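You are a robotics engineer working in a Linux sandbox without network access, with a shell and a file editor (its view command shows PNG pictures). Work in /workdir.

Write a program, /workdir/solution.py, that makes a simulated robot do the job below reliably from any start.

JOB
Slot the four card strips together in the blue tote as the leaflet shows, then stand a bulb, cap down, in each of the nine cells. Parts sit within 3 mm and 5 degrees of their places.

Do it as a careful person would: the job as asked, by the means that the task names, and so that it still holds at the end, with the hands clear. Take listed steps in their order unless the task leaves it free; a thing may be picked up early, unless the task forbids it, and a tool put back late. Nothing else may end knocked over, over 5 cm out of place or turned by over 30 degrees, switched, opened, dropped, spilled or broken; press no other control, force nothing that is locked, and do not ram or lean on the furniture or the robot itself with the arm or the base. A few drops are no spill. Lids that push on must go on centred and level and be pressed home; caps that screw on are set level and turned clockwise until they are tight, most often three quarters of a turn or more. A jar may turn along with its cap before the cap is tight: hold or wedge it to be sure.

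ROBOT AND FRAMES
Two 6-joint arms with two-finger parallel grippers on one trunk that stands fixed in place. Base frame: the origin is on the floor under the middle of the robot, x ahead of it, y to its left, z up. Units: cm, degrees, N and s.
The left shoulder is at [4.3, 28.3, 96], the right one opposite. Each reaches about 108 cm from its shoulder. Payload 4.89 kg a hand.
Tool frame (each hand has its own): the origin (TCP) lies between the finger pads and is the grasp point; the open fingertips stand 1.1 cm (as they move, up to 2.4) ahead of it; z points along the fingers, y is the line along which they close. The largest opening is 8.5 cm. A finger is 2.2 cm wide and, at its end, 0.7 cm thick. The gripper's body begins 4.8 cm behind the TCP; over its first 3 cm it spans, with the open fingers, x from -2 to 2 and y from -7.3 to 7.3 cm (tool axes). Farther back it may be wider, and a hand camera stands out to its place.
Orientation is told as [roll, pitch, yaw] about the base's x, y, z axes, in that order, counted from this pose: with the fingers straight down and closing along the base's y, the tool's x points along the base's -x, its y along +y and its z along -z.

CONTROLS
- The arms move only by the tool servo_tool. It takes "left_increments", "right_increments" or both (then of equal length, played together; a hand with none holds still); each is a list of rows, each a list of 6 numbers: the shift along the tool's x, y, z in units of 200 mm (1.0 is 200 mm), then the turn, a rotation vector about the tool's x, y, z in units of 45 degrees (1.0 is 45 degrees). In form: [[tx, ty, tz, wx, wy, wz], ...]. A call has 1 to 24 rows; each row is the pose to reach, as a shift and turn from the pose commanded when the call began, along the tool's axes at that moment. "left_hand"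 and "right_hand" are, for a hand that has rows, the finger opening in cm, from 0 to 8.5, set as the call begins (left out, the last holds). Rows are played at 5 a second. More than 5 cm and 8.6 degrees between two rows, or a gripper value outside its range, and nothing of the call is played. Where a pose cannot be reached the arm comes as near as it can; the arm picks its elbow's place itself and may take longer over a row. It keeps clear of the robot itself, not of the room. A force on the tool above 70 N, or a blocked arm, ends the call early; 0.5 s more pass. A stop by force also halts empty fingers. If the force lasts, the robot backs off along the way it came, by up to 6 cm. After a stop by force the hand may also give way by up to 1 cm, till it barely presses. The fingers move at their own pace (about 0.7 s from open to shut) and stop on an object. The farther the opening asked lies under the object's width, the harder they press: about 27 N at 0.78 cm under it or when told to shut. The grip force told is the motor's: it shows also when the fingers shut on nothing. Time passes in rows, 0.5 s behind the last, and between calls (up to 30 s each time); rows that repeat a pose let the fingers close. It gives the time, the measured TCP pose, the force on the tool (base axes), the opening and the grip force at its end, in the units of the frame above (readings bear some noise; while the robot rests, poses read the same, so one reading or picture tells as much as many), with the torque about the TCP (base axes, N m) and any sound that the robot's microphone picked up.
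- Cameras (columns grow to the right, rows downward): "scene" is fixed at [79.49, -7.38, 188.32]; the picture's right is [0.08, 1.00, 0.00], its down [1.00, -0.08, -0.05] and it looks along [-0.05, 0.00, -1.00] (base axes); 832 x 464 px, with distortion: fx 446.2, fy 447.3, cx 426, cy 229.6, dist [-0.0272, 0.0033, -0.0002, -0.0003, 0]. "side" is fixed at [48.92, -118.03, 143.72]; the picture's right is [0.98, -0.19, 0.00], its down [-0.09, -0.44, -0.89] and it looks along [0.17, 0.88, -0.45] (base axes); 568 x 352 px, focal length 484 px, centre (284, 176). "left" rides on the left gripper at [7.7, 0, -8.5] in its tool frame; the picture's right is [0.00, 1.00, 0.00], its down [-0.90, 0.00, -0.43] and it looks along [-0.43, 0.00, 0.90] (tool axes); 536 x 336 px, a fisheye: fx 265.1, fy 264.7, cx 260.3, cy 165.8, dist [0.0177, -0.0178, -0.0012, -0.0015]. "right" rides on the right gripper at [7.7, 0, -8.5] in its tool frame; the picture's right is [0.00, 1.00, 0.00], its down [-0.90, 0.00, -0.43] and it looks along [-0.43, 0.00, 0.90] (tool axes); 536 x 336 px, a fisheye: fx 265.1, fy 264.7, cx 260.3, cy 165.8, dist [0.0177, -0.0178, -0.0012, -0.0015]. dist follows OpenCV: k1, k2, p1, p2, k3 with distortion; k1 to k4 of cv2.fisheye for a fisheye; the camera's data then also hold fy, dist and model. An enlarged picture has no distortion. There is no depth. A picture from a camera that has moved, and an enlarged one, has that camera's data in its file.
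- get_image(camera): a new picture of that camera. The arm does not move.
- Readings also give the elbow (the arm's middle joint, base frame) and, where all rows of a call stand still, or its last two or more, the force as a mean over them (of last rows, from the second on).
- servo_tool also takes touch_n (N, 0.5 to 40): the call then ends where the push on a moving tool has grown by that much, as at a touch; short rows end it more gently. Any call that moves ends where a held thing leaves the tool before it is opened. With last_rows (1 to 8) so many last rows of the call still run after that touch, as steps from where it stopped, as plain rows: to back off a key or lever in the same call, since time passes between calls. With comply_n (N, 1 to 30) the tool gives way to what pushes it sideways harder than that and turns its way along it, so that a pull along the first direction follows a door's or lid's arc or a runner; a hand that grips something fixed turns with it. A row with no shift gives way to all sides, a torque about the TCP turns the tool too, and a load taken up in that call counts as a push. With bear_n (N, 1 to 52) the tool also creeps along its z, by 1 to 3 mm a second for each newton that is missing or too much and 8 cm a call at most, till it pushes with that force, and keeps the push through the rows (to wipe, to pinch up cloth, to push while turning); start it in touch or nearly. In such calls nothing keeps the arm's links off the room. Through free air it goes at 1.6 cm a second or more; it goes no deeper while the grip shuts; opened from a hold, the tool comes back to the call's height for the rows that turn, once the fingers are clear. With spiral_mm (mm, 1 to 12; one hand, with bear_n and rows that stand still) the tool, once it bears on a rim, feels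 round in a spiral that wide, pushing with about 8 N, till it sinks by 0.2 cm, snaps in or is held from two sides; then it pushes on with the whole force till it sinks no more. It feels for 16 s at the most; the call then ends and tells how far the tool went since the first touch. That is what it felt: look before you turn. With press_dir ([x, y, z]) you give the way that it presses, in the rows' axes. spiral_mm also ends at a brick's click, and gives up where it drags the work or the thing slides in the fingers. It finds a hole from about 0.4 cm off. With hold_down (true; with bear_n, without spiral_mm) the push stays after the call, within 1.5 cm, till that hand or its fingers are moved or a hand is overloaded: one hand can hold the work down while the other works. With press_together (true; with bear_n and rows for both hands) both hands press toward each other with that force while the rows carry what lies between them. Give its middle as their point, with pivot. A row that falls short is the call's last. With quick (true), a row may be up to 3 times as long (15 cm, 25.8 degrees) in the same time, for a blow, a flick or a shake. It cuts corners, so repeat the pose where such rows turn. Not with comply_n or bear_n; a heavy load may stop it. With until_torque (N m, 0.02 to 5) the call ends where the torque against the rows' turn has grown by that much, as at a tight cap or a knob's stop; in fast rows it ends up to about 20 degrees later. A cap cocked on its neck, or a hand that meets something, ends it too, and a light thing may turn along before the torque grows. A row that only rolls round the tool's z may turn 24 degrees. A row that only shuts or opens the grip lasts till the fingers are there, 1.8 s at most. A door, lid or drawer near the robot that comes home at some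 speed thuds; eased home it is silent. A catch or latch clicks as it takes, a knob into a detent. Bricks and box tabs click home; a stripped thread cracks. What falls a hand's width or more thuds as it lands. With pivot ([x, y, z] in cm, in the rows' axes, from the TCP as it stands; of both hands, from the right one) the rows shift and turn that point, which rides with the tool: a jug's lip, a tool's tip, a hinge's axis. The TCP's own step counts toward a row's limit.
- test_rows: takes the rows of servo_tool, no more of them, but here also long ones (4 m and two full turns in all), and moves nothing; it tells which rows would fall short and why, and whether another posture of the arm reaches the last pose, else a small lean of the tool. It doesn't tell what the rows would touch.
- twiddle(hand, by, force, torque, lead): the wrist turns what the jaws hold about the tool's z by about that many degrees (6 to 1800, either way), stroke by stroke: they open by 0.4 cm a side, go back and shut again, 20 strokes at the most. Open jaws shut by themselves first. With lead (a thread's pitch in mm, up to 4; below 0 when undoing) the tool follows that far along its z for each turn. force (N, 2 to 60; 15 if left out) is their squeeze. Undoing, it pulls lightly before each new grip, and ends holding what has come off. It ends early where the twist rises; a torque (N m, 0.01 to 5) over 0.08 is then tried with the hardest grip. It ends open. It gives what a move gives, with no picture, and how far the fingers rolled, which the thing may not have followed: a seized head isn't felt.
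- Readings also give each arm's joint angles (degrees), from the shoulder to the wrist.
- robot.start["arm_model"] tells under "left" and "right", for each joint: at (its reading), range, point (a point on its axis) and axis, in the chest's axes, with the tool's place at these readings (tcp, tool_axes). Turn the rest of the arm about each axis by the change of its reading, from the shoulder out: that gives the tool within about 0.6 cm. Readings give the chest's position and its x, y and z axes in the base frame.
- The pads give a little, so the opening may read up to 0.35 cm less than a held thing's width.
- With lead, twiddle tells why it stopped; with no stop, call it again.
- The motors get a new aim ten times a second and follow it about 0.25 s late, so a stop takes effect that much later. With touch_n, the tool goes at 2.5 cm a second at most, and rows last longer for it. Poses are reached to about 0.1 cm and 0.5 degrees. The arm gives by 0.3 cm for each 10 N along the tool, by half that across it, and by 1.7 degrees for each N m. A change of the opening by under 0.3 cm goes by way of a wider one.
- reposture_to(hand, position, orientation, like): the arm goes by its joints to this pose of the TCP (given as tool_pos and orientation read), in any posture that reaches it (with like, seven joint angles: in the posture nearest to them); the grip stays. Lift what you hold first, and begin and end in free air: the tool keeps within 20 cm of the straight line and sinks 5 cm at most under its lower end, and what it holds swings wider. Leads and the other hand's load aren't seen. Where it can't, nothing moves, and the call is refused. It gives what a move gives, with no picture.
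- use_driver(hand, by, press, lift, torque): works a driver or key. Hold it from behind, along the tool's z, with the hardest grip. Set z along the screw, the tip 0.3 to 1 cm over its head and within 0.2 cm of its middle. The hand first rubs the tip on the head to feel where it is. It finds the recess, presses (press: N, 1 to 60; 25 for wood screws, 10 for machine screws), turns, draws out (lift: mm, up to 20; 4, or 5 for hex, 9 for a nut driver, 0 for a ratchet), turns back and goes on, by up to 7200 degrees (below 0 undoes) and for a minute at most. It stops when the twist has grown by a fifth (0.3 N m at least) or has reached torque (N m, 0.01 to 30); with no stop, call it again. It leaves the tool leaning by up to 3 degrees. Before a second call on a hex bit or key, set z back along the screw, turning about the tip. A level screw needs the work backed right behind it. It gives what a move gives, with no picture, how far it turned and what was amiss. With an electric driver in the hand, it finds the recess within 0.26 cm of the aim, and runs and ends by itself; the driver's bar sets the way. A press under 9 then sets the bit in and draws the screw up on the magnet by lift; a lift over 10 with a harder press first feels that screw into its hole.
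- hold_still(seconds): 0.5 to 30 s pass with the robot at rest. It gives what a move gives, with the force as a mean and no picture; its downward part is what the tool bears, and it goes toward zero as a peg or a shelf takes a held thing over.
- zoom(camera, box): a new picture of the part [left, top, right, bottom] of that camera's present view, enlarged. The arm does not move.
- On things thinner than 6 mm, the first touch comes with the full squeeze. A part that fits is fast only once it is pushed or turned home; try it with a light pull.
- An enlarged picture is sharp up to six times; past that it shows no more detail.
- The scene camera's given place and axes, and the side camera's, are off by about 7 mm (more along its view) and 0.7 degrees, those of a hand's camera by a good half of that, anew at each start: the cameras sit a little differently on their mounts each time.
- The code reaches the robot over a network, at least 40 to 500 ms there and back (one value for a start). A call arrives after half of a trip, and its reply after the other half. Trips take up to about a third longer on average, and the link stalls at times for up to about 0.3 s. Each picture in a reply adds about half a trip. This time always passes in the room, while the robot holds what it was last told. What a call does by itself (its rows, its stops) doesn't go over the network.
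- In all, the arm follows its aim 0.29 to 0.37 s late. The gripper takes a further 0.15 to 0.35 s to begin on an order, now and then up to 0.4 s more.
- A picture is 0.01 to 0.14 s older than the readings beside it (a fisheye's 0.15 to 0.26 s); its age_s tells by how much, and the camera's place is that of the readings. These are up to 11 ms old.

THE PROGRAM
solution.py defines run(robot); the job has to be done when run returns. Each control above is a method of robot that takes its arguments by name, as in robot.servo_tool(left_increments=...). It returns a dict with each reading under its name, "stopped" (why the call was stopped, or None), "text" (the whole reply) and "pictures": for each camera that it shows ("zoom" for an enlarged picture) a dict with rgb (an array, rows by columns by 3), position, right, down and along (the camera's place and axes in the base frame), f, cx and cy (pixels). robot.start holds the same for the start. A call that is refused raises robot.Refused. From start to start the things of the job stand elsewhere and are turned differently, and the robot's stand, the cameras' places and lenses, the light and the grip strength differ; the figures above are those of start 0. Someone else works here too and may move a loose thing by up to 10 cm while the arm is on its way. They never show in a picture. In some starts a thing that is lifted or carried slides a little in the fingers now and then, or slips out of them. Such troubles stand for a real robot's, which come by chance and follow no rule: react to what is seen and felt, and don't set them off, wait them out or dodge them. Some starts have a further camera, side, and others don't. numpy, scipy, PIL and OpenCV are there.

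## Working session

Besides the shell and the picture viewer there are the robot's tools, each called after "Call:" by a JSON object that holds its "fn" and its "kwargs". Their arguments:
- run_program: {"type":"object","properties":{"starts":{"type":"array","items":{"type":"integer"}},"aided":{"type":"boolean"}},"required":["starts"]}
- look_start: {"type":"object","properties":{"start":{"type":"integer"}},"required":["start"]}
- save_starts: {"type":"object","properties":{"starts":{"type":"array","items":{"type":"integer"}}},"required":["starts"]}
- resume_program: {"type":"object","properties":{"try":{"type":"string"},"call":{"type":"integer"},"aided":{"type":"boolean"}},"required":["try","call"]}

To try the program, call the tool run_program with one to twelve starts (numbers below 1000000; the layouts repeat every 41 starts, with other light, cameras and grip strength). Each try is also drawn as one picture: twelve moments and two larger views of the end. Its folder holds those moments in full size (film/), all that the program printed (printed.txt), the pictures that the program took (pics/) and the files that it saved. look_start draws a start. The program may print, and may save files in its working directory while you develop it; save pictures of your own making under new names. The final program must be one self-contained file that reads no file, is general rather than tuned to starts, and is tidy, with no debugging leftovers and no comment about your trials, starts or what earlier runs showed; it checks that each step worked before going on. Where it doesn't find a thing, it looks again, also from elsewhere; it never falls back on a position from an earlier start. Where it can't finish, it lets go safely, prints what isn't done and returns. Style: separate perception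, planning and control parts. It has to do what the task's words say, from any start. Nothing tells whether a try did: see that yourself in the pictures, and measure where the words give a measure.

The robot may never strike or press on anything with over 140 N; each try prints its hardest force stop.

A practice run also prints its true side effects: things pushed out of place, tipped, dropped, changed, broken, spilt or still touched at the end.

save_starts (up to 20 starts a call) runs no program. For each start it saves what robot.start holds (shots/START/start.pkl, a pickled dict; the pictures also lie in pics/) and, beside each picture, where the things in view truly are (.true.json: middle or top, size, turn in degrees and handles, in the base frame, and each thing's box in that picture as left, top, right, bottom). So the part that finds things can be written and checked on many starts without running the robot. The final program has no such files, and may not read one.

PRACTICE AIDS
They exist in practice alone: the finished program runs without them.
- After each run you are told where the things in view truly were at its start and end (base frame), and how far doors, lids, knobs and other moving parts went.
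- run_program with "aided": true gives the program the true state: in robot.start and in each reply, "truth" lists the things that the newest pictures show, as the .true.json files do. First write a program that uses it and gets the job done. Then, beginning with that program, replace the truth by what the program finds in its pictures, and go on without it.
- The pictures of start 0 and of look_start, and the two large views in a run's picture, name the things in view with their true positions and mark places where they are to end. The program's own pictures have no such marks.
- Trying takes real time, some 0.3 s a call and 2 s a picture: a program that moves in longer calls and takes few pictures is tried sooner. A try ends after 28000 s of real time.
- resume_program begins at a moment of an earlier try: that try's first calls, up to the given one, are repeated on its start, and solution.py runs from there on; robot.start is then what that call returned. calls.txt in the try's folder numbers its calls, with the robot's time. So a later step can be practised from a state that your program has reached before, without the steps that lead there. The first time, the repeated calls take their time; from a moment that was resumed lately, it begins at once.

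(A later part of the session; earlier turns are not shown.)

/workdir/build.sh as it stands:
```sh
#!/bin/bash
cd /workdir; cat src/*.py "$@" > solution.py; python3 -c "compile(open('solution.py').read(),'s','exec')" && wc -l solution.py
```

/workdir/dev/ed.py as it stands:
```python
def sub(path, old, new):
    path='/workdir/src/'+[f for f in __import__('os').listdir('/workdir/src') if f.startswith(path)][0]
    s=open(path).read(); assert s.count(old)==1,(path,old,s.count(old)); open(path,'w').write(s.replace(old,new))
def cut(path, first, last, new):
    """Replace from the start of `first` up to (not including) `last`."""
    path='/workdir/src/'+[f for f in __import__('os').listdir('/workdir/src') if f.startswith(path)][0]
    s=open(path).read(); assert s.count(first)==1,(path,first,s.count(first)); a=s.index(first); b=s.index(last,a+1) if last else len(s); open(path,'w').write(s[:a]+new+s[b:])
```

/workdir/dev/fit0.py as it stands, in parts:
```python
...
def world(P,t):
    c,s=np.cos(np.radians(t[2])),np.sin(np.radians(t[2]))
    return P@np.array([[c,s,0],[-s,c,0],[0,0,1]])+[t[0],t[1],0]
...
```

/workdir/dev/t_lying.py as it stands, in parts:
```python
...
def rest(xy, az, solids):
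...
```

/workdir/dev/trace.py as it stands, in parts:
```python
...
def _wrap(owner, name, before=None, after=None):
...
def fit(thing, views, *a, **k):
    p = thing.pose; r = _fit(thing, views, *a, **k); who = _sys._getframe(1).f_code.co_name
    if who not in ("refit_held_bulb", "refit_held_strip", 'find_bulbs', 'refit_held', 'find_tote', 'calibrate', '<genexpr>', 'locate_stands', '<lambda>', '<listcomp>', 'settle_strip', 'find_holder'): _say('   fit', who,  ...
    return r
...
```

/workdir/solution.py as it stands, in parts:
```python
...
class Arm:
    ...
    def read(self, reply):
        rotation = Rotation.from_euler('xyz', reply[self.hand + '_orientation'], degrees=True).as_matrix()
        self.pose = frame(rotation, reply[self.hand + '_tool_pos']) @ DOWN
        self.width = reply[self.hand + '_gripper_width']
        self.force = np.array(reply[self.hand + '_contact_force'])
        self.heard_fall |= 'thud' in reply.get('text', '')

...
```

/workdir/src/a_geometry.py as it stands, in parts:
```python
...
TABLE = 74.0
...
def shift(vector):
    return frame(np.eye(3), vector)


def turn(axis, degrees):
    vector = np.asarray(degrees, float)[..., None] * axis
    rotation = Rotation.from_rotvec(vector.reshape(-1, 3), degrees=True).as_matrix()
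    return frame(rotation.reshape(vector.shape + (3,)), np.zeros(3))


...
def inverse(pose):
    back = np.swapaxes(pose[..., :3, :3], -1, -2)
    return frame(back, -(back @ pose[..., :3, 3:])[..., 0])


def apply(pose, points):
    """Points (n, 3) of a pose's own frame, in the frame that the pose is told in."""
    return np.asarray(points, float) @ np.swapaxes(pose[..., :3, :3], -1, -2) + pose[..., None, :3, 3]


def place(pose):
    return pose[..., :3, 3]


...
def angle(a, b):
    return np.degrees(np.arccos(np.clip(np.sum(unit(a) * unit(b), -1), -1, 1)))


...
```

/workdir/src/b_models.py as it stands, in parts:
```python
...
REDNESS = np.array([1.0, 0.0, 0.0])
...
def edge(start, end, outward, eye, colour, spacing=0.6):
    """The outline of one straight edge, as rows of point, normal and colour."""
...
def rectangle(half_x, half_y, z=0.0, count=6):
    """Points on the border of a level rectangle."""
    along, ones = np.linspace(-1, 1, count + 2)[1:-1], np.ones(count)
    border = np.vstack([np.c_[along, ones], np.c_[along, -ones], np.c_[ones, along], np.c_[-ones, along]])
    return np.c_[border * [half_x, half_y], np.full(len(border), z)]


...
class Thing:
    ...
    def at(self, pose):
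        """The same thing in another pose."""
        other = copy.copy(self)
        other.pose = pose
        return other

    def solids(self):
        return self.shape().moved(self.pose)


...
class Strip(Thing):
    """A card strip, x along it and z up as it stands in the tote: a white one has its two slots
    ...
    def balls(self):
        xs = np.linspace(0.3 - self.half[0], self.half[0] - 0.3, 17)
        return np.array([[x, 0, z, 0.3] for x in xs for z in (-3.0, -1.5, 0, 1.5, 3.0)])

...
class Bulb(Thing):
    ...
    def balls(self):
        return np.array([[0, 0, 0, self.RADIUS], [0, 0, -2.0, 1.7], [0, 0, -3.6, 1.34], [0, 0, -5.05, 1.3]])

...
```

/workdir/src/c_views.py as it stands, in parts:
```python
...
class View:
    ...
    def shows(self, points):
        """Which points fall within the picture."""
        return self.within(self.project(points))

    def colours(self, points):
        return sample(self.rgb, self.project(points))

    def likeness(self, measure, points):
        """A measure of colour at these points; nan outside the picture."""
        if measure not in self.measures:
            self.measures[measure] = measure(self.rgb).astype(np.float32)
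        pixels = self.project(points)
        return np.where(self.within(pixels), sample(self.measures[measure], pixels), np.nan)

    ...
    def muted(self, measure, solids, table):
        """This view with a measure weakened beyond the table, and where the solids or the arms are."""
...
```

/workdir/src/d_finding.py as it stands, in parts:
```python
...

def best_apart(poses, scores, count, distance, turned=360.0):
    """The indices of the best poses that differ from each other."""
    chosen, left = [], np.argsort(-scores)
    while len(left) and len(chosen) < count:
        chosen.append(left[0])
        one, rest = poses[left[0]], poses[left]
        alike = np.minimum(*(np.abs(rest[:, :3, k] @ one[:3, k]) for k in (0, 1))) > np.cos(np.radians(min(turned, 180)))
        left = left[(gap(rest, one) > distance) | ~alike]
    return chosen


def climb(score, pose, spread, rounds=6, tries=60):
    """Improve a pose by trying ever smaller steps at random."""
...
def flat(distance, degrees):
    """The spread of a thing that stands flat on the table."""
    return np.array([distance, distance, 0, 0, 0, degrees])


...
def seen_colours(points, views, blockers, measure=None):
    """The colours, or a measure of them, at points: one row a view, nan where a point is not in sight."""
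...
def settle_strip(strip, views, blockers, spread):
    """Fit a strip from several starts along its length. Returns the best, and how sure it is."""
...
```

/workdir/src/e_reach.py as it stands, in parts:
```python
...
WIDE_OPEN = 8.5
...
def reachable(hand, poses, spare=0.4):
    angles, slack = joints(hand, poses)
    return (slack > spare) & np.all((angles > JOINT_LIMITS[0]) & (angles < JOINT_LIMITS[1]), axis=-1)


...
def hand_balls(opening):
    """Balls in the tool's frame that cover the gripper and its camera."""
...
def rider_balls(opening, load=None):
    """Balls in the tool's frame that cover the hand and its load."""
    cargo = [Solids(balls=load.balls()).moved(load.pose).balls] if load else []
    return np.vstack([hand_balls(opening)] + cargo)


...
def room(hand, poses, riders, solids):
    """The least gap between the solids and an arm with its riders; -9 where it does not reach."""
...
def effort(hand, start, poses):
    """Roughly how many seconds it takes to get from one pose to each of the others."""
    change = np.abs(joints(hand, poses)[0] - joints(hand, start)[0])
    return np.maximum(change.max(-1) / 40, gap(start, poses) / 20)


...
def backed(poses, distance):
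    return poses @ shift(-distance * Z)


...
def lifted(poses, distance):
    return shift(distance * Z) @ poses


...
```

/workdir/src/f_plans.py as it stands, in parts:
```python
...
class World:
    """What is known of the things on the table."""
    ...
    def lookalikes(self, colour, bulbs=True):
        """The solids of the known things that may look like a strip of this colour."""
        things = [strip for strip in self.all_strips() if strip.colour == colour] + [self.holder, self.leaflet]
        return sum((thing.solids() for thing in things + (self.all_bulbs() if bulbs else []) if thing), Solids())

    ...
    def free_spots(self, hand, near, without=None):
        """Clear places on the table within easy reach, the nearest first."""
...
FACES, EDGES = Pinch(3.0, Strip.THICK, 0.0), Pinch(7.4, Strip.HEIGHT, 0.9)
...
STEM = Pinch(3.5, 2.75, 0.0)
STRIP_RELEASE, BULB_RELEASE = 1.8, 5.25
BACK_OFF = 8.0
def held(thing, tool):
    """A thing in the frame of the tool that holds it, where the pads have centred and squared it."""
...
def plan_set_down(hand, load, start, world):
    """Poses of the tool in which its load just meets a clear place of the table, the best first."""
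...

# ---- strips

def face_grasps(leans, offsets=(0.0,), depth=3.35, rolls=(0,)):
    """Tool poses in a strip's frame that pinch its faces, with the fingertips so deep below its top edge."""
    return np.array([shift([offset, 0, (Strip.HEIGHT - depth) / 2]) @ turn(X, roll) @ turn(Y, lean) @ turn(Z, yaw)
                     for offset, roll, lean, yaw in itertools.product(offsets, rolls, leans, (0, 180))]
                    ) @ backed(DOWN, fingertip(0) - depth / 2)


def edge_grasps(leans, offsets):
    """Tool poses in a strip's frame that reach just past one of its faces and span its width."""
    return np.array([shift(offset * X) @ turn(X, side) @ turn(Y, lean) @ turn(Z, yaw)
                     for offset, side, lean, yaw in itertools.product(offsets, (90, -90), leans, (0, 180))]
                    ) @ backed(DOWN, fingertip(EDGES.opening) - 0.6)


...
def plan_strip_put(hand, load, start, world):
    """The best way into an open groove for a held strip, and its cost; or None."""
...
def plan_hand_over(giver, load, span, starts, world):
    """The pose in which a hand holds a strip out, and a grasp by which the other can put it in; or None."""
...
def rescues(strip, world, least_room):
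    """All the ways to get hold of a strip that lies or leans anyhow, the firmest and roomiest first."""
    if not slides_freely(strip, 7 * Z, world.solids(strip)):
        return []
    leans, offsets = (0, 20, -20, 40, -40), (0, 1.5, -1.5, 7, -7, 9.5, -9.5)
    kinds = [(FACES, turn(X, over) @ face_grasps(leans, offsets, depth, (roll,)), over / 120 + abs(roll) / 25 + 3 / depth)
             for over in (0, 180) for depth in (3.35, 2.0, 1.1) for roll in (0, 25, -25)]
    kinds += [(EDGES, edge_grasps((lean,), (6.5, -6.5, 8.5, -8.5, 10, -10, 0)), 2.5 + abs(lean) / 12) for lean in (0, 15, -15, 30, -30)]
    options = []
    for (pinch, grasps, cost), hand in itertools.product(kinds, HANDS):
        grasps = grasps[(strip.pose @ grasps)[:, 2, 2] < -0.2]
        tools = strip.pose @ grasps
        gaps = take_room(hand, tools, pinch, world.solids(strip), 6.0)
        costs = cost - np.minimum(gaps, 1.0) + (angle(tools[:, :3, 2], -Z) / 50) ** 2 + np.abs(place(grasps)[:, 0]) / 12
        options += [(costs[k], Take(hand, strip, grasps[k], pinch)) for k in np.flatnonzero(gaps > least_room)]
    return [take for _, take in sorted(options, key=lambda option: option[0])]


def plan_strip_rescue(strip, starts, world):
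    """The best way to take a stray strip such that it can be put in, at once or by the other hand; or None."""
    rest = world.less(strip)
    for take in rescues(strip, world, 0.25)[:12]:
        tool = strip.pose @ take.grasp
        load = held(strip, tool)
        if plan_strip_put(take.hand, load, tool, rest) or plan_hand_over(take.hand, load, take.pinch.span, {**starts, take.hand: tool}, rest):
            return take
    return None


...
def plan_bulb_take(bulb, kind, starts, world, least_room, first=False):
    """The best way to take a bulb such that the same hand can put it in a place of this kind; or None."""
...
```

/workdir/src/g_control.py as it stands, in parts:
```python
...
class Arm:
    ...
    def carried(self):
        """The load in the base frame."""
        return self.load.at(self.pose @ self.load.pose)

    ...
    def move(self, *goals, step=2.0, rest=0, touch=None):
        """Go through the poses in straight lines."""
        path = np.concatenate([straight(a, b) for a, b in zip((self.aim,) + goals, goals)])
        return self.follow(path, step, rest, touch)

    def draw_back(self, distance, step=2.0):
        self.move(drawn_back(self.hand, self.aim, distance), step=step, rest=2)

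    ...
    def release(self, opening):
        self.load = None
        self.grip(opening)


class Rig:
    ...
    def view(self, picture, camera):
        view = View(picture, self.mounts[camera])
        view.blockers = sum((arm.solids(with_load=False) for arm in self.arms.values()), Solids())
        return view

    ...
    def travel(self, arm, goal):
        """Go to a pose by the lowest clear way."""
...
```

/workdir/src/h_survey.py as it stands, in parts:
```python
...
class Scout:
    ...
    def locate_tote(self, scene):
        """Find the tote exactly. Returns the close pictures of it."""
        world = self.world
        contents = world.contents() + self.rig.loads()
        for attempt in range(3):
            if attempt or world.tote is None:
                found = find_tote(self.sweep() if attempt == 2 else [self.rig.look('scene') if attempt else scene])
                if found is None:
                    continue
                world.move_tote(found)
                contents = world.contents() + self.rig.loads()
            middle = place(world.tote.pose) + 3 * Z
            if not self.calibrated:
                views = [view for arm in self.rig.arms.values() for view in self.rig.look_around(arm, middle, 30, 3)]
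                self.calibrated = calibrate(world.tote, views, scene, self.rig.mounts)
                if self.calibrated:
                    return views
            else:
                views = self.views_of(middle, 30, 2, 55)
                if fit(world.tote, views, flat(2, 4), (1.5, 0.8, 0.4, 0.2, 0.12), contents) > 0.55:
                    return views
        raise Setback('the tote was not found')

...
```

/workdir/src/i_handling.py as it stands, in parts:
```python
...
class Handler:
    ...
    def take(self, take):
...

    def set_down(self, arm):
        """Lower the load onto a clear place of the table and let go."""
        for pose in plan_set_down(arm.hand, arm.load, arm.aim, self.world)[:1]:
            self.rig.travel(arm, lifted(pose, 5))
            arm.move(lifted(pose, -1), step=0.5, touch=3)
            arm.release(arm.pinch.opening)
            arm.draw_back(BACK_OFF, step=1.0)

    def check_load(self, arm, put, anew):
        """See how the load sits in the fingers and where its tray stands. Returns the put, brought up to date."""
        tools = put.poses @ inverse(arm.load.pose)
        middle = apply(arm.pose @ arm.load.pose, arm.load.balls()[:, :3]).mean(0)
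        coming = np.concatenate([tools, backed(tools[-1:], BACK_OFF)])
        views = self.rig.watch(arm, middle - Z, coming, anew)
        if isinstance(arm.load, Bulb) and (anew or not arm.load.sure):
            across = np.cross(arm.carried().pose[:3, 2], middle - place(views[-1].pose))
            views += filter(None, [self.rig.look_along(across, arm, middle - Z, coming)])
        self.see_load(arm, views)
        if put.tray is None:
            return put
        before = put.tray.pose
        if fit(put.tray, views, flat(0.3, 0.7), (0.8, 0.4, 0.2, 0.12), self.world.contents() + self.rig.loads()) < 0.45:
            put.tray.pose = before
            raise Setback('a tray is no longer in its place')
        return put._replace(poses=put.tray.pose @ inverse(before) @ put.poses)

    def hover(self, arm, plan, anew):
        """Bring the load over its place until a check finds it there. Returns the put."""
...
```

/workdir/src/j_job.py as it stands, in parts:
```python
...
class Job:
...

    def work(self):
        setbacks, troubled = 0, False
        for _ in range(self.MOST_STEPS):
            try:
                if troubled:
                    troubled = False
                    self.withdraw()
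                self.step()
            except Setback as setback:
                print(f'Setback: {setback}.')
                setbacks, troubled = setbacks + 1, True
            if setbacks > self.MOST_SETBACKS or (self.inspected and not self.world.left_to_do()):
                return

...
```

```bash
cd /workdir; ./build.sh; awk 'length>120{print FILENAME":"FNR": "length}' src/*.py | wc -l; python3 - <<'E'
import re,ast,collections
s=open('/workdir/solution.py').read(); t=ast.parse(s)
names=collections.Counter(re.findall(r'[A-Za-z_][A-Za-z_0-9]*',s))
for n in ast.walk(t):
    if isinstance(n,(ast.FunctionDef,ast.ClassDef)) and names[n.name]<2: print('unused',n.name)
    if isinstance(n,ast.Assign):
        for x in ast.walk(n):
            if isinstance(x,ast.Name) and isinstance(x.ctx,ast.Store) and names[x.id]<2: print('unused var',x.id)
            if isinstance(x,ast.Attribute) and isinstance(x.ctx,ast.Store) and names[x.attr]<2: print('unused attr',x.attr)
E
python3 -m pyflakes solution.py 2>&1 | head; grep -n '.\{121,\}' src/*.py
```

```text
2444 solution.py
26
unused run
unused __add__
python3.13: No module named pyflakes
src/b_models.py:331:        return [(inside, is_wood, 1), (rectangle(15, 13, 3), is_plain, -0.6), (rectangle(6.2, 10.7, 0.8), is_wood, -0.4)]
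src/b_models.py:363:        return np.vstack([edge(-side, side, -X - Z, eye, REDNESS, 1.5), edge(up - side, up + side, up, eye, REDNESS, 1.5),
src/c_views.py:122:    fall, change = (-5 * ndimage.gaussian_filter1d(values, 1.6, axis=1, order=1, mode='nearest') for values in (profile, seen))
src/d_finding.py:30:        alike = np.minimum(*(np.abs(rest[:, :3, k] @ one[:3, k]) for k in (0, 1))) > np.cos(np.radians(min(turned, 180)))
src/d_finding.py:85:        support = fit(tote, [scene], flat(0, 0), (1, 0.5, 0.3, 0.2), mounts=[scene.mount], mount_spread=[0.7, 0.7, 1.2] + [0.7] * 3)
src/d_finding.py:119:        rows.append(np.where(hidden[:, None], np.nan, view.likeness(measure, points)[:, None] if measure else view.colours(points)))
src/d_finding.py:138:    left, slot, right = (seen_colours(apply(strip.pose, slots + aside * X), views, blockers) for aside in (-0.8, 0, 0.8))
src/d_finding.py:162:    reds = np.array([view.colours(points)[..., 0] * view.shows(points) for view in views]).reshape(len(views), len(poses), 4, 3, -1)
src/d_finding.py:173:        found.append(max((settle_strip(Strip(colour, slot), views, blockers, [1, 1, 0.1, 1, 0.2, 3]) for colour in missing),
src/d_finding.py:230:    rough = sorted((climb(score, poses[k], [1.5, 0.8, 0.8, 12, 4, 4], 10, 100) for k in best_apart(poses, scores, 12, 2.5, 20.0)),
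src/d_finding.py:233:    found = [settle_strip(strip.at(poses[k]), views, fixed, [1.5, 1, 1, 10, 4, 4]) for k in best_apart(poses, scores, 5, 1.0, 8.0)]
src/d_finding.py:339:            masked = [view.muted(is_white, rivals + world.lookalikes('white', bulbs=False), world.table) for view in seen]
src/d_finding.py:396:    poses = pad @ (shift(slides)[:, None] @ turn(Y, np.arange(-80, 81, 4))).reshape(-1, 4, 4) @ inverse(pad) @ strip.pose
src/e_reach.py:93:        links += [(x, pad + 1.2, tip - 4.4, 0.95), (x, pad + 2.7, tip - 4.9, 0.95), (0.8 * x, pad / 2 + 4.2, tip - 6.8, 1.3)]
src/f_plans.py:162:    steps = np.stack([tools, lifted(tools, 1.2), lifted(tools, 3), lifted(tools, rise), backed(tools, 1.2), backed(tools, 4)])
src/f_plans.py:170:    poses = np.array([shift(spot - np.outer(drop, Z)) @ turns for spot in world.free_spots(hand, place(start))]).reshape(-1, 4, 4)
src/f_plans.py:171:    poses = poses[reachable(hand, poses) & (room(hand, lifted(poses, 1.5), rider_balls(WIDE_OPEN, load), world.solids()) > 1)]
src/f_plans.py:218:    gaps = room(hand, np.concatenate([tools, backed(tools[:, -1:], 4)], axis=1), hand_balls(STRIP_RELEASE), world.solids())
src/f_plans.py:229:    for leans, offsets in (((0, 10, -10), (0,)), ((20, -20, 30, -30, 40, -40), (0,)), ((0, 15, -15, 30, -30), (-1.5, 1.5, -7, 7))):
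src/f_plans.py:280:    kinds = [(FACES, turn(X, over) @ face_grasps(leans, offsets, depth, (roll,)), over / 120 + abs(roll) / 25 + 3 / depth)
src/f_plans.py:282:    kinds += [(EDGES, edge_grasps((lean,), (6.5, -6.5, 8.5, -8.5, 10, -10, 0)), 2.5 + abs(lean) / 12) for lean in (0, 15, -15, 30, -30)]
src/f_plans.py:299:        if plan_strip_put(take.hand, load, tool, rest) or plan_hand_over(take.hand, load, take.pinch.span, {**starts, take.hand: tool}, rest):
src/f_plans.py:309:    rear = points[np.argmin(offsets @ way + 0.3 * np.abs(offsets @ np.cross(Z, way)) + 99 * (np.abs(offsets @ np.cross(Z, way)) > 1))]
src/f_plans.py:361:BULB_LEANS = {'cell': (0, 10, 20, 30, 38), 'stand': (0, 15, 30, 40, 48, 54, 59, 64, 70), 'lay': (80, 65, 95, 50, 110, 125)}
src/f_plans.py:413:            costs = 0.1 * effort(hand, starts[hand], tools) - np.minimum(gaps, 1.5) + 2 * np.abs(tools[:, 2, 1]) - pinch.opening
src/i_handling.py:122:            put = self.hover(arm, lambda: (plan_strip_put(arm.hand, arm.load, arm.aim, world) or [None])[0], attempt > 0)
```

```bash
cd /workdir; cp -r src /tmp/src_before_tidy; cd dev; python3 - <<'E'
from ed import *
sub('b_', """        return [(inside, is_wood, 1), (rectangle(15, 13, 3), is_plain, -0.6), (rectangle(6.2, 10.7, 0.8), is_wood, -0.4)]
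""", """        return [(inside, is_wood, 1), (rectangle(15, 13, 3), is_plain, -0.6),
                (rectangle(6.2, 10.7, 0.8), is_wood, -0.4)]
""")
cut('b_', "        return np.vstack([edge(-side, side, -X - Z", None, """        borders = [(-side, side, -X - Z), (up - side, up + side, up), (side, side + up, Y), (-side, up - side, -Y)]
        return np.vstack([edge(*border, eye, REDNESS, 1.5) for border in borders])


""")
sub('c_', """    fall, change = (-5 * ndimage.gaussian_filter1d(values, 1.6, axis=1, order=1, mode='nearest') for values in (profile, seen))
""", """    fall, change = (-5 * ndimage.gaussian_filter1d(values, 1.6, axis=1, order=1, mode='nearest')
                    for values in (profile, seen))
""")
sub('d_', """        alike = np.minimum(*(np.abs(rest[:, :3, k] @ one[:3, k]) for k in (0, 1))) > np.cos(np.radians(min(turned, 180)))
""", """        alike = np.minimum(*(np.abs(rest[:, :3, k] @ one[:3, k]) for k in (0, 1))) > np.cos(np.radians(turned))
""")
sub('d_', "def best_apart(poses, scores, count, distance, turned=360.0):", "def best_apart(poses, scores, count, distance, turned=180.0):")
sub('d_', """        support = fit(tote, [scene], flat(0, 0), (1, 0.5, 0.3, 0.2), mounts=[scene.mount], mount_spread=[0.7, 0.7, 1.2] + [0.7] * 3)
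""", """        support = fit(tote, [scene], flat(0, 0), (1, 0.5, 0.3, 0.2),
                      mounts=[scene.mount], mount_spread=[0.7, 0.7, 1.2, 0.7, 0.7, 0.7])
""")
sub('d_', """        rows.append(np.where(hidden[:, None], np.nan, view.likeness(measure, points)[:, None] if measure else view.colours(points)))
""", """        values = view.likeness(measure, points)[:, None] if measure else view.colours(points)
        rows.append(np.where(hidden[:, None], np.nan, values))
""")
sub('d_', """    left, slot, right = (seen_colours(apply(strip.pose, slots + aside * X), views, blockers) for aside in (-0.8, 0, 0.8))
""", """    left, slot, right = (seen_colours(apply(strip.pose, slots + aside * X), views, blockers)
                         for aside in (-0.8, 0, 0.8))
""")
sub('d_', """    reds = np.array([view.colours(points)[..., 0] * view.shows(points) for view in views]).reshape(len(views), len(poses), 4, 3, -1)
""", """    reds = np.array([view.colours(points)[..., 0] * view.shows(points) for view in views])
    reds = reds.reshape(len(views), len(poses), 4, 3, -1)
""")
sub('d_', """        found.append(max((settle_strip(Strip(colour, slot), views, blockers, [1, 1, 0.1, 1, 0.2, 3]) for colour in missing),
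                         key=lambda one: one[1]))
""", """        tries = [settle_strip(Strip(colour, slot), views, blockers, [1, 1, 0.1, 1, 0.2, 3]) for colour in missing]
        found.append(max(tries, key=lambda one: one[1]))
""")
sub('d_', """    rough = sorted((climb(score, poses[k], [1.5, 0.8, 0.8, 12, 4, 4], 10, 100) for k in best_apart(poses, scores, 12, 2.5, 20.0)),
                   key=lambda one: -one[1])
""", """    rough = [climb(score, poses[k], [1.5, 0.8, 0.8, 12, 4, 4], 10, 100)
             for k in best_apart(poses, scores, 12, 2.5, 20.0)]
""")
sub('d_', """    found = [settle_strip(strip.at(poses[k]), views, fixed, [1.5, 1, 1, 10, 4, 4]) for k in best_apart(poses, scores, 5, 1.0, 8.0)]
""", """    found = [settle_strip(strip.at(poses[k]), views, fixed, [1.5, 1, 1, 10, 4, 4])
             for k in best_apart(poses, scores, 5, 1.0, 8.0)]
""")
sub('d_', """            masked = [view.muted(is_white, rivals + world.lookalikes('white', bulbs=False), world.table) for view in seen]
""", """            pale = rivals + world.lookalikes('white', bulbs=False)
            masked = [view.muted(is_white, pale, world.table) for view in seen]
""")
sub('d_', """    poses = pad @ (shift(slides)[:, None] @ turn(Y, np.arange(-80, 81, 4))).reshape(-1, 4, 4) @ inverse(pad) @ strip.pose
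""", """    moves = (shift(slides)[:, None] @ turn(Y, np.arange(-80, 81, 4))).reshape(-1, 4, 4)
    poses = pad @ moves @ inverse(pad) @ strip.pose
""")
sub('e_', """        links += [(x, pad + 1.2, tip - 4.4, 0.95), (x, pad + 2.7, tip - 4.9, 0.95), (0.8 * x, pad / 2 + 4.2, tip - 6.8, 1.3)]
""", """        links += [(x, pad + 1.2, tip - 4.4, 0.95), (x, pad + 2.7, tip - 4.9, 0.95),
                  (0.8 * x, pad / 2 + 4.2, tip - 6.8, 1.3)]
""")
sub('f_', """    steps = np.stack([tools, lifted(tools, 1.2), lifted(tools, 3), lifted(tools, rise), backed(tools, 1.2), backed(tools, 4)])
""", """    steps = np.stack([lifted(tools, up) for up in (0, 1.2, 3, rise)] + [backed(tools, back) for back in (1.2, 4)])
""")
cut('f_', "    poses = np.array([shift(spot - np.outer(drop, Z))", "# ---- strips", """    spots = world.free_spots(hand, place(start))
    poses = (shift(spots[:, None] - np.outer(drop, Z)) @ turns).reshape(-1, 4, 4)
    gaps = room(hand, lifted(poses, 1.5), rider_balls(WIDE_OPEN, load), world.solids())
    poses = poses[reachable(hand, poses) & (gaps > 1)]
    return poses[np.argsort(place(poses)[:, 2] + angle(poses[:, :3, 2], -Z) / 20 + 0.3 * effort(hand, start, poses))]


""")
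sub('f_', """    gaps = room(hand, np.concatenate([tools, backed(tools[:, -1:], 4)], axis=1), hand_balls(STRIP_RELEASE), world.solids())
""", """    steps = np.concatenate([tools, backed(tools[:, -1:], 4)], axis=1)
    gaps = room(hand, steps, hand_balls(STRIP_RELEASE), world.solids())
""")
sub('f_', """    for leans, offsets in (((0, 10, -10), (0,)), ((20, -20, 30, -30, 40, -40), (0,)), ((0, 15, -15, 30, -30), (-1.5, 1.5, -7, 7))):
""", """    for leans, offsets in (((0, 10, -10), (0,)), ((20, -20, 30, -30, 40, -40), (0,)),
                           ((0, 15, -15, 30, -30), (-1.5, 1.5, -7, 7))):
""")
cut('f_', "    kinds = [(FACES, turn(X, over)", "    options = []\n    for (pinch, grasps, cost)", """    kinds = [(FACES, turn(X, over) @ face_grasps(leans, offsets, depth, roll), over / 120 + abs(roll) / 25 + 3 / depth)
             for over in (0, 180) for depth in (3.35, 2.0, 1.1) for roll in (0, 25, -25)]
    kinds += [(EDGES, edge_grasps(lean, (6.5, -6.5, 8.5, -8.5, 10, -10, 0)), 2.5 + abs(lean) / 12)
              for lean in (0, 15, -15, 30, -30)]
""")
sub('f_', "def face_grasps(leans, offsets=(0.0,), depth=3.35, rolls=(0,)):", "def face_grasps(leans, offsets, depth=3.35, roll=0):")
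sub('f_', "for offset, roll, lean, yaw in itertools.product(offsets, rolls, leans, (0, 180))]", "for offset, lean, yaw in itertools.product(offsets, leans, (0, 180))]")
sub('f_', "def edge_grasps(leans, offsets):", "def edge_grasps(lean, offsets):")
sub('f_', "for offset, side, lean, yaw in itertools.product(offsets, (90, -90), leans, (0, 180))]", "for offset, side, yaw in itertools.product(offsets, (90, -90), (0, 180))]")
sub('f_', """        load = held(strip, tool)
        if plan_strip_put(take.hand, load, tool, rest) or plan_hand_over(take.hand, load, take.pinch.span, {**starts, take.hand: tool}, rest):
""", """        load, then = held(strip, tool), {**starts, take.hand: tool}
        if plan_strip_put(take.hand, load, tool, rest) or plan_hand_over(take.hand, load, take.pinch.span, then, rest):
""")
sub('f_', """    rear = points[np.argmin(offsets @ way + 0.3 * np.abs(offsets @ np.cross(Z, way)) + 99 * (np.abs(offsets @ np.cross(Z, way)) > 1))]
    behind = rear - 1.7 * way
""", """    aside = np.abs(offsets @ np.cross(Z, way))
    behind = points[np.argmin(offsets @ way + 0.3 * aside + 99 * (aside > 1))] - 1.7 * way
""")
sub('f_', """BULB_LEANS = {'cell': (0, 10, 20, 30, 38), 'stand': (0, 15, 30, 40, 48, 54, 59, 64, 70), 'lay': (80, 65, 95, 50, 110, 125)}
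""", """# For each kind of place that a bulb may be put in: how far the fingers may lean from its axis.
BULB_LEANS = {'cell': (0, 10, 20, 30, 38),
              'stand': (0, 15, 30, 40, 48, 54, 59, 64, 70),
              'lay': (80, 65, 95, 50, 110, 125)}
""")
sub('f_', """            costs = 0.1 * effort(hand, starts[hand], tools) - np.minimum(gaps, 1.5) + 2 * np.abs(tools[:, 2, 1]) - pinch.opening
""", """            costs = 0.1 * effort(hand, starts[hand], tools) + 2 * np.abs(tools[:, 2, 1])
            costs -= np.minimum(gaps, 1.5) + pinch.opening
""")
sub('i_', """        world = self.world
        for attempt in range(4):
            put = self.hover(arm, lambda: (plan_strip_put(arm.hand, arm.load, arm.aim, world) or [None])[0], attempt > 0)
""", """        world = self.world

        def plan():
            found = plan_strip_put(arm.hand, arm.load, arm.aim, world)
            return found and found[0]

        for attempt in range(4):
            put = self.hover(arm, plan, attempt > 0)
""")
cut('i_', "    def set_down(self, arm):", "    def check_load(", '''    def set_down(self, arm):
        """Lower the load onto a clear place of the table, or else onto whatever is beneath it, and let go."""
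        poses = plan_set_down(arm.hand, arm.load, arm.aim, self.world)
        if len(poses):
            self.rig.travel(arm, lifted(poses[0], 5))
        bottom = place(arm.carried().solids().balls[None, :, :3].swapaxes(0, 1))
        arm.move(lifted(arm.aim, TABLE - 1 - bottom), step=0.5, touch=3)
        arm.release(arm.pinch.opening)
        arm.draw_back(BACK_OFF, step=1.0)

''')
sub('i_', """        bottom = place(arm.carried().solids().balls[None, :, :3].swapaxes(0, 1))
""", """        balls = arm.load.balls()
        bottom = (apply(arm.carried().pose, balls[:, :3])[:, 2] - balls[:, 3]).min()
""")
sub('j_', """            except Setback as setback:
                print(f'Setback: {setback}.')
                setbacks, troubled = setbacks + 1, True
""", """            except (Setback, ValueError, IndexError) as setback:
                print(f'Setback: {setback}.')
                setbacks, troubled = setbacks + 1, True
""")
sub('j_', """    def work(self):
        setbacks""", '''    def work(self):
        """Go on until a last look finds all in place. After any trouble, be it a step that failed or
        pictures that nothing can be made of, draw back and look at everything anew."""
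        setbacks''')
E
cd ..; ./build.sh; grep -n '.\{121,\}' src/*.py; grep -n "face_grasps\|edge_grasps" src/*.py dev/*.py | cut -c1-150; tail -c 300 src/b_models.py | cat -A | tail -4
```

```text
2473 solution.py
src/f_plans.py:179:def face_grasps(leans, offsets, depth=3.35, roll=0):
src/f_plans.py:186:def edge_grasps(lean, offsets):
src/f_plans.py:234:        grasps = np.concatenate([face_grasps(leans, offsets, depth) for depth in (4.0, 3.35)])
src/f_plans.py:252:    grasps = face_grasps((0, 15, -15, 30, -30), (0, 1.5, -1.5, 7, -7))
src/f_plans.py:284:    kinds = [(FACES, turn(X, over) @ face_grasps(leans, offsets, depth, roll), over / 120 + abs(roll) / 25 + 3 / depth)
src/f_plans.py:286:    kinds += [(EDGES, edge_grasps(lean, (6.5, -6.5, 8.5, -8.5, 10, -10, 0)), 2.5 + abs(lean) / 12)
        borders = [(-side, side, -X - Z), (up - side, up + side, up), (side, side + up, Y), (-side, up - side, -Y)]$
        return np.vstack([edge(*border, eye, REDNESS, 1.5) for border in borders])$
$
$
```

```bash
cd /workdir; ./build.sh dev/rec.py dev/trace.py; for s in 31 32 35; do echo == $s; grep -n "SETBACK\|PUT" runs/018_start$s/log.txt | tail -5 | cut -c1-100; done; grep -c . runs/018_start31/calls.txt; tail -3 runs/018_start31/calls.txt | cut -c1-200; cat dev/rec.py | head -40
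```

```text
2585 solution.py
== 31
230:350  918.0 PUT bulb 6
248:377 1008.8 PUT bulb 7
250:377 1008.8 SETBACK in step no bulb can be taken
261:400 1079.3 SETBACK in step no bulb can be taken
272:420 1153.7 SETBACK in step no bulb can be taken
== 32
249:352  891.0 PUT bulb 7
265:380  964.5 PUT bulb 8
267:380  964.5 SETBACK in step no bulb can be taken
277:392 1011.7 SETBACK in step no bulb can be taken
287:403 1062.1 SETBACK in step no bulb can be taken
== 35
243:369  914.3 PUT bulb 7
261:395  986.4 PUT bulb 8
263:395  986.4 SETBACK in step no bulb can be taken
273:413 1034.6 SETBACK in step no bulb can be taken
283:425 1080.0 SETBACK in step no bulb can be taken
420
418 1151.1 s get_image
419 1153.7 s servo_tool
420 1153.9 s get_image


# ---- development recorder ----
import pickle as _pk, time as _time, traceback as _tb
class Rec:
    def __init__(s, robot):
        s.r = robot; s.start = robot.start; s.Refused = robot.Refused; s.log = [('start', {}, dict(robot.start), '')]; s.tag = ''; s.truth = robot.start.get('truth'); s.t = 0
    def __getattr__(s, name):
        def call(**k):
            r = getattr(s.r, name)(**k); s.log.append((name, k, dict(r), s.tag)); s.t = r.get('t', s.t)
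            if r.get('truth'): s.truth = r['truth']
            return r
        return call
    def now(s): return len(s.log) - 1, s.t
    def save(s): _pk.dump(s.log, open('calls.pkl', 'wb'))
np.set_printoptions(precision=2, suppress=True, linewidth=160)
```

```bash
cd /workdir; for p in 31:377 32:380 35:395; do s=${p%:*}; c=${p#*:}; sed -n "$((c-1)),$((c+1))p" runs/018_start$s/calls.txt | tr '\n' ';'; echo; done
```

```text
376 1008.8 s servo_tool;377 1009.0 s get_image;378 1023.1 s servo_tool;
379 964.5 s servo_tool;380 964.7 s get_image;381 988.1 s servo_tool;
394 986.4 s servo_tool;395 986.4 s get_image;396 994.8 s servo_tool;
```

Call:
{"fn": "resume_program", "kwargs": {"try": "018_start32", "call": 379, "aided": true}}

```text
start 32: the program ran to its end; ended at 1621 s after 239 calls; force stops 0; side effects: none; picture: runs/019_start32/film.png
truly, at the start (base frame, cm): divider tote middle [66.3, -5.5, 76.8], turned -119.0 degrees; white partition strip middle [76.6, 30.6, 78.1], turned 8.0 degrees; brown partition strip middle [77.3, 25.6, 78.1], turned 8.0 degrees; white partition strip middle [78.0, 20.7, 78.1], turned 8.0 degrees; brown partition strip middle [78.8, 15.7, 78.1], turned 8.0 degrees; pearl bulb middle [88.9, -30.8, 76.0], turned -56.0 degrees; pearl bulb middle [80.5, -38.8, 79.0], turned 164.0 degrees; pearl bulb middle [91.9, -45.6, 78.4], turned 129.0 degrees; pearl bulb middle [87.7, -13.9, 78.4], turned 143.0 degrees; pearl bulb middle [84.0, -54.6, 78.4], turned 31.0 degrees; pearl bulb middle [74.4, -57.2, 78.4], turned 163.0 degrees; pearl bulb middle [63.5, -54.1, 78.4], turned 160.0 degrees; pearl bulb middle [56.8, -33.2, 76.0], turned 82.0 degrees; pearl bulb middle [69.0, -38.2, 79.0], turned 86.0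 degrees; bulb carrier middle [72.5, -35.5, 75.4], turned -90.0 degrees; strip holder middle [77.7, 23.1, 75.3], turned -82.0 degrees
truly, at the end (base frame, cm): divider tote middle [66.4, -5.5, 76.8], turned -119.0 degrees; white partition strip middle [69.6, -7.3, 77.7], turned 61.0 degrees; brown partition strip middle [64.5, -9.0, 77.7], turned -29.0 degrees; white partition strip middle [63.2, -3.8, 77.7], turned 61.0 degrees; brown partition strip middle [68.3, -2.0, 77.7], turned -29.0 degrees; pearl bulb middle [72.8, -9.1, 78.8], turned 80.0 degrees; pearl bulb middle [56.0, -9.0, 78.8], turned -144.0 degrees; pearl bulb middle [59.9, -2.0, 78.8], turned -40.0 degrees; pearl bulb middle [76.8, -2.1, 78.8], turned 76.0 degrees; pearl bulb middle [63.7, 5.2, 78.8], turned -35.0 degrees; pearl bulb middle [66.4, -5.5, 78.8], turned -84.0 degrees; pearl bulb middle [69.0, -16.1, 78.8], turned -87.0 degrees; pearl bulb middle [70.3, 1.6, 78.8], turned 174.0 degrees; pearl bulb middle [62.6, -12.5, 78.8], turned -29.0 degrees
Setback: the tote was not found.
Setback: the tote was not found.
Done: four strips and nine bulbs are in the tote.
calls 239 t 1621
```

```bash
cd /workdir; grep -v "^ *[0-9]* *[0-9.]*      Bulb\|fit " runs/019_start32/log.txt | cut -c1-170 | head -70
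```

```text
 29 1029.5 SETBACK in survey the tote was not found
 70 1132.3 SETBACK in survey the tote was not found
 90 1181.6    slow find_bulbs 16.2
 90 1181.6 SURVEY grooves [('brown', -1), ('brown', 1), ('white', -1), ('white', 1)] cells 5 bulbs 4 strips 0
 90 1181.6      Tote [66.41 -5.49 74.  ] yaw 61.0 tilt 0.0 err [0.01 0.01 0.  ] true yaw -119.0 tilt 0 
 90 1181.6      Carrier [ 72.46 -35.43  74.  ] yaw -0.1 tilt 0.0 err [-0.04  0.07  0.  ] true yaw -90.0 tilt 0 
 90 1181.6      None 
 90 1181.6    slow plan_next_bulb 6.2
 99 1223.2    slow find_bulbs 5.6
 99 1223.2 closer Bulb [ 61.5  -11.36  82.06] yaw -0.9 tilt 21.4 err [-0.01  0.02  0.03] true yaw 107.0 tilt 22
 99 1223.2    slow plan_next_bulb 6.3
 99 1223.2 TAKE right Bulb [ 61.5  -11.36  82.06] yaw -0.9 tilt 21.4 err [-0.01  0.02  0.03] true yaw 107.0 tilt 22 [0.   0.   1.25] tool tilt 21 lean 0 open 6.5
102 1240.0   there True Bulb [ 61.53 -11.39  82.02] yaw -0.9 tilt 21.4 err [ 0.02 -0.02 -0.02] true yaw 107.0 tilt 22
104 1244.9    follow right free left [-0.02  0.02  0.05] F [-0.2 -0.6  0.8]
105 1246.4   seized 4.83
112 1263.5   held 0.93 [-0.05  0.13  0.04 -1.83 -0.18 -0.  ] Bulb [73.05 -8.94 89.89] yaw -72.0 tilt 1.7 err [-0.   -0.07 -0.08] true yaw 80.0 tilt 2
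112 1263.5    slow refit_held 5.6
112 1263.5    slow refit_held 5.6
112 1263.5   check Tote (0, -1) off [-0.06  0.19  0.14 -1.71 -0.27 -0.03] tray moved [ 0.    0.01 -0.  ]
114 1274.0    follow right free left [-0.01  0.03  0.05] F [ 0.   0.7 -0.8]
115 1277.7    follow right touched left [ 0.02  0.07 -0.58] F [0.1 0.2 1.3]
119 1283.5   there True Bulb [72.83 -9.18 80.67] yaw -72.0 tilt 0.0 err [ 0.03 -0.08 -0.1 ] true yaw 80.0 tilt 0
119 1283.5 PUT bulb 6
119 1283.5    slow plan_next_bulb 4.3
125 1300.0 closer Bulb [ 81.15 -15.51  76.37] yaw 49.3 tilt 76.3 err [ 0.01  0.04 -0.1 ] true yaw -127.0 tilt 78
125 1300.0 TAKE right Bulb [ 81.15 -15.51  76.37] yaw 49.3 tilt 76.3 err [ 0.01  0.04 -0.1 ] true yaw -127.0 tilt 78 [0.18 1.   0.73] tool tilt 24 lean 54 open 6.5
128 1310.9   there True Bulb [ 81.12 -15.56  76.35] yaw 49.3 tilt 76.3 err [-0.03  0.   -0.12] true yaw -127.0 tilt 78
130 1315.8    follow right free left [ 0.02  0.09 -0.04] F [ 0.6 -0.1 -0.6]
131 1317.5   seized 4.86
138 1334.2   held 0.84 [-0.01 -0.14  0.01  0.06  1.94  0.  ] Bulb [60.   -2.12 89.79] yaw 28.0 tilt 1.9 err [ 0.04 -0.04  0.03] true yaw -40.0 tilt 2
138 1334.2    slow refit_held 5.8
138 1334.2    slow refit_held 5.8
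138 1334.2   check Tote (0, 1) off [-0.04 -0.18  0.04  0.27  1.86 -0.04] tray moved [ 0.01 -0.05 -0.  ]
140 1344.8    follow right free left [ 0.01 -0.08 -0.14] F [-0.6  0.2  0.6]
141 1348.5    follow right touched left [-0.01  0.02 -0.62] F [0.  0.4 0.1]
145 1354.6   there True Bulb [59.91 -2.01 80.72] yaw 28.0 tilt 0.0 err [ 0.01 -0.01 -0.05] true yaw -40.0 tilt 0
145 1354.6 PUT bulb 7
151 1372.0 closer Bulb [ 82.77 -20.57  76.4 ] yaw 95.4 tilt 76.1 err [-0.04 -0.04 -0.07] true yaw -112.0 tilt 79
151 1372.0 TAKE right Bulb [ 82.77 -20.57  76.4 ] yaw 95.4 tilt 76.1 err [-0.04 -0.04 -0.07] true yaw -112.0 tilt 79 [0.19 1.06 0.64] tool tilt 19 lean 59 open 6.5
154 1382.5   there True Bulb [ 82.76 -20.57  76.37] yaw 95.4 tilt 76.1 err [-0.04 -0.05 -0.1 ] true yaw -112.0 tilt 79
156 1387.4    follow right free left [-0.11 -0.02  0.15] F [ 0.4 -0.2 -0.3]
157 1389.0   seized 4.85
164 1405.0   held 0.85 [-0.05  0.07  0.02 -1.13  1.91 -0.  ] Bulb [56.14 -8.66 89.88] yaw 4.0 tilt 2.1 err [-0.02  0.    0.01] true yaw -144.0 tilt 3
164 1405.0    slow refit_held 5.8
164 1405.0    slow refit_held 5.8
164 1405.0   check Tote (-1, 1) off [ 0.08  0.28  0.13 -1.01  1.86 -0.15] tray moved [ 0.01 -0.01 -0.  ]
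166 1415.9    follow right free left [0.07 0.05 0.11] F [ 0.  -0.3  0.1]
167 1419.5    follow right touched left [ 0.03  0.07 -0.61] F [ 0.9 -0.4  1.1]
171 1425.2   there True Bulb [56.1  -9.01 80.7 ] yaw 4.2 tilt 0.0 err [ 0.   -0.01 -0.07] true yaw -144.0 tilt 0
171 1425.2 PUT bulb 8
171 1425.2    slow plan_next_bulb 14.6
178 1456.8 closer Bulb [ 58.05 -18.73  76.42] yaw -105.8 tilt 76.5 err [-0.   -0.05 -0.04] true yaw -103.0 tilt 78
178 1456.8    slow plan_next_bulb 15.2
178 1456.8 TAKE right Bulb [ 58.05 -18.73  76.42] yaw -105.8 tilt 76.5 err [-0.   -0.05 -0.04] true yaw -103.0 tilt 78 [0.88 1.05 1.  ] tool tilt 43 lean 54 open 5.7
181 1479.1   there True Bulb [ 58.08 -18.7   76.41] yaw -105.8 tilt 76.5 err [ 0.03 -0.01 -0.05] true yaw -103.0 tilt 78
183 1484.0    follow right free left [ 0.09 -0.06 -0.18] F [-0.2 -0.7  3. ]
184 1485.7   seized 4.83
192 1504.1   held 0.89 [ 0.07 -0.18 -0.09 -0.84  1.09  0.  ] Bulb [ 64.32 -43.41  86.5 ] yaw 44.8 tilt 1.3 err [ 0.02 -0.05  0.03] true yaw -173.0 tilt 2
192 1504.1    slow refit_held 5.7
192 1504.1    slow refit_held 5.7
192 1504.1   check Carrier (-1, -1) off [-0.1   0.21  0.05 -0.88  0.92 -0.17] tray moved [ 0.09 -0.07 -0.  ]
194 1513.3    follow right free left [-0.11  0.07  0.16] F [ 0.2  0.3 -1.1]
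195 1516.8    follow right touched left [ 0.02 -0.04 -0.63] F [ 1.2 -0.3 -0.3]
199 1522.4   there True Bulb [ 64.48 -43.51  80.93] yaw 45.0 tilt 0.0 err [ 0.08 -0.01 -0.04] true yaw -173.0 tilt 0
199 1522.4 PUT bulb 8
206 1537.5 closer Bulb [ 64.45 -43.52  80.95] yaw -0.0 tilt 0.8 err [ 0.08 -0.01 -0.02] true yaw -173.0 tilt 0
206 1537.5 TAKE right Bulb [ 64.45 -43.52  80.95] yaw -0.0 tilt 0.8 err [ 0.08 -0.01 -0.02] true yaw -173.0 tilt 0 [0.   0.   1.25] tool tilt 1 lean 0 open 6.5
209 1541.9   there True Bulb [ 64.38 -43.54  80.9 ] yaw -0.0 tilt 0.8 err [ 0.01 -0.03 -0.07] true yaw -173.0 tilt 0
211 1546.8    follow right free left [ 0.01 -0.2   0.11] F [-0.3  0.2 -0.3]
212 1548.5   seized 4.86
```

```bash
cd /workdir; cat > dev/stem.py <<'E'


# ---- development: lay bulbs down and take them by the stem ----
World.open_grooves = lambda s: []
World.left_to_do = lambda s: '' if len(s.cells) >= 2 else 'bulbs'
_PH = {'n': 0}
_put0, _holds0, _next0 = plan_bulb_put, bulb_holds, plan_next_bulb
def plan_bulb_put(kind, *a, **k):
    return None if _PH['n'] % 10 < 3 and kind != 'lay' else _put0(kind, *a, **k)
def bulb_holds(kind, least):
    n = _PH['n'] % 10
    return [h for h in _holds0(kind, 0.6 if n == 1 else -0.1) if h[0] is STEM] if n in (1, 2) else _holds0(kind, least)
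def plan_next_bulb(starts, world):
    if _PH['n'] % 10 == 0: return _next0(starts, world)
    b = _PH['last'] if _PH['last'] in world.bulbs else max(world.bulbs, key=lambda b: b.lean())
    return next(filter(None, (plan_bulb_take(b, k, starts, world, 0.2) for k in BULB_LEANS)), None)
def _after(r, s, a):
    _PH['last'] = s.world.bulbs[-1]; _PH['n'] = 10 * len(s.world.cells) if len(s.world.cells) > _PH['n'] // 10 else _PH['n'] + 1
_wrap(Handler, 'put_bulb', after=_after)
E
./build.sh dev/rec.py dev/trace.py dev/stem.py
```

```text
2604 solution.py
```

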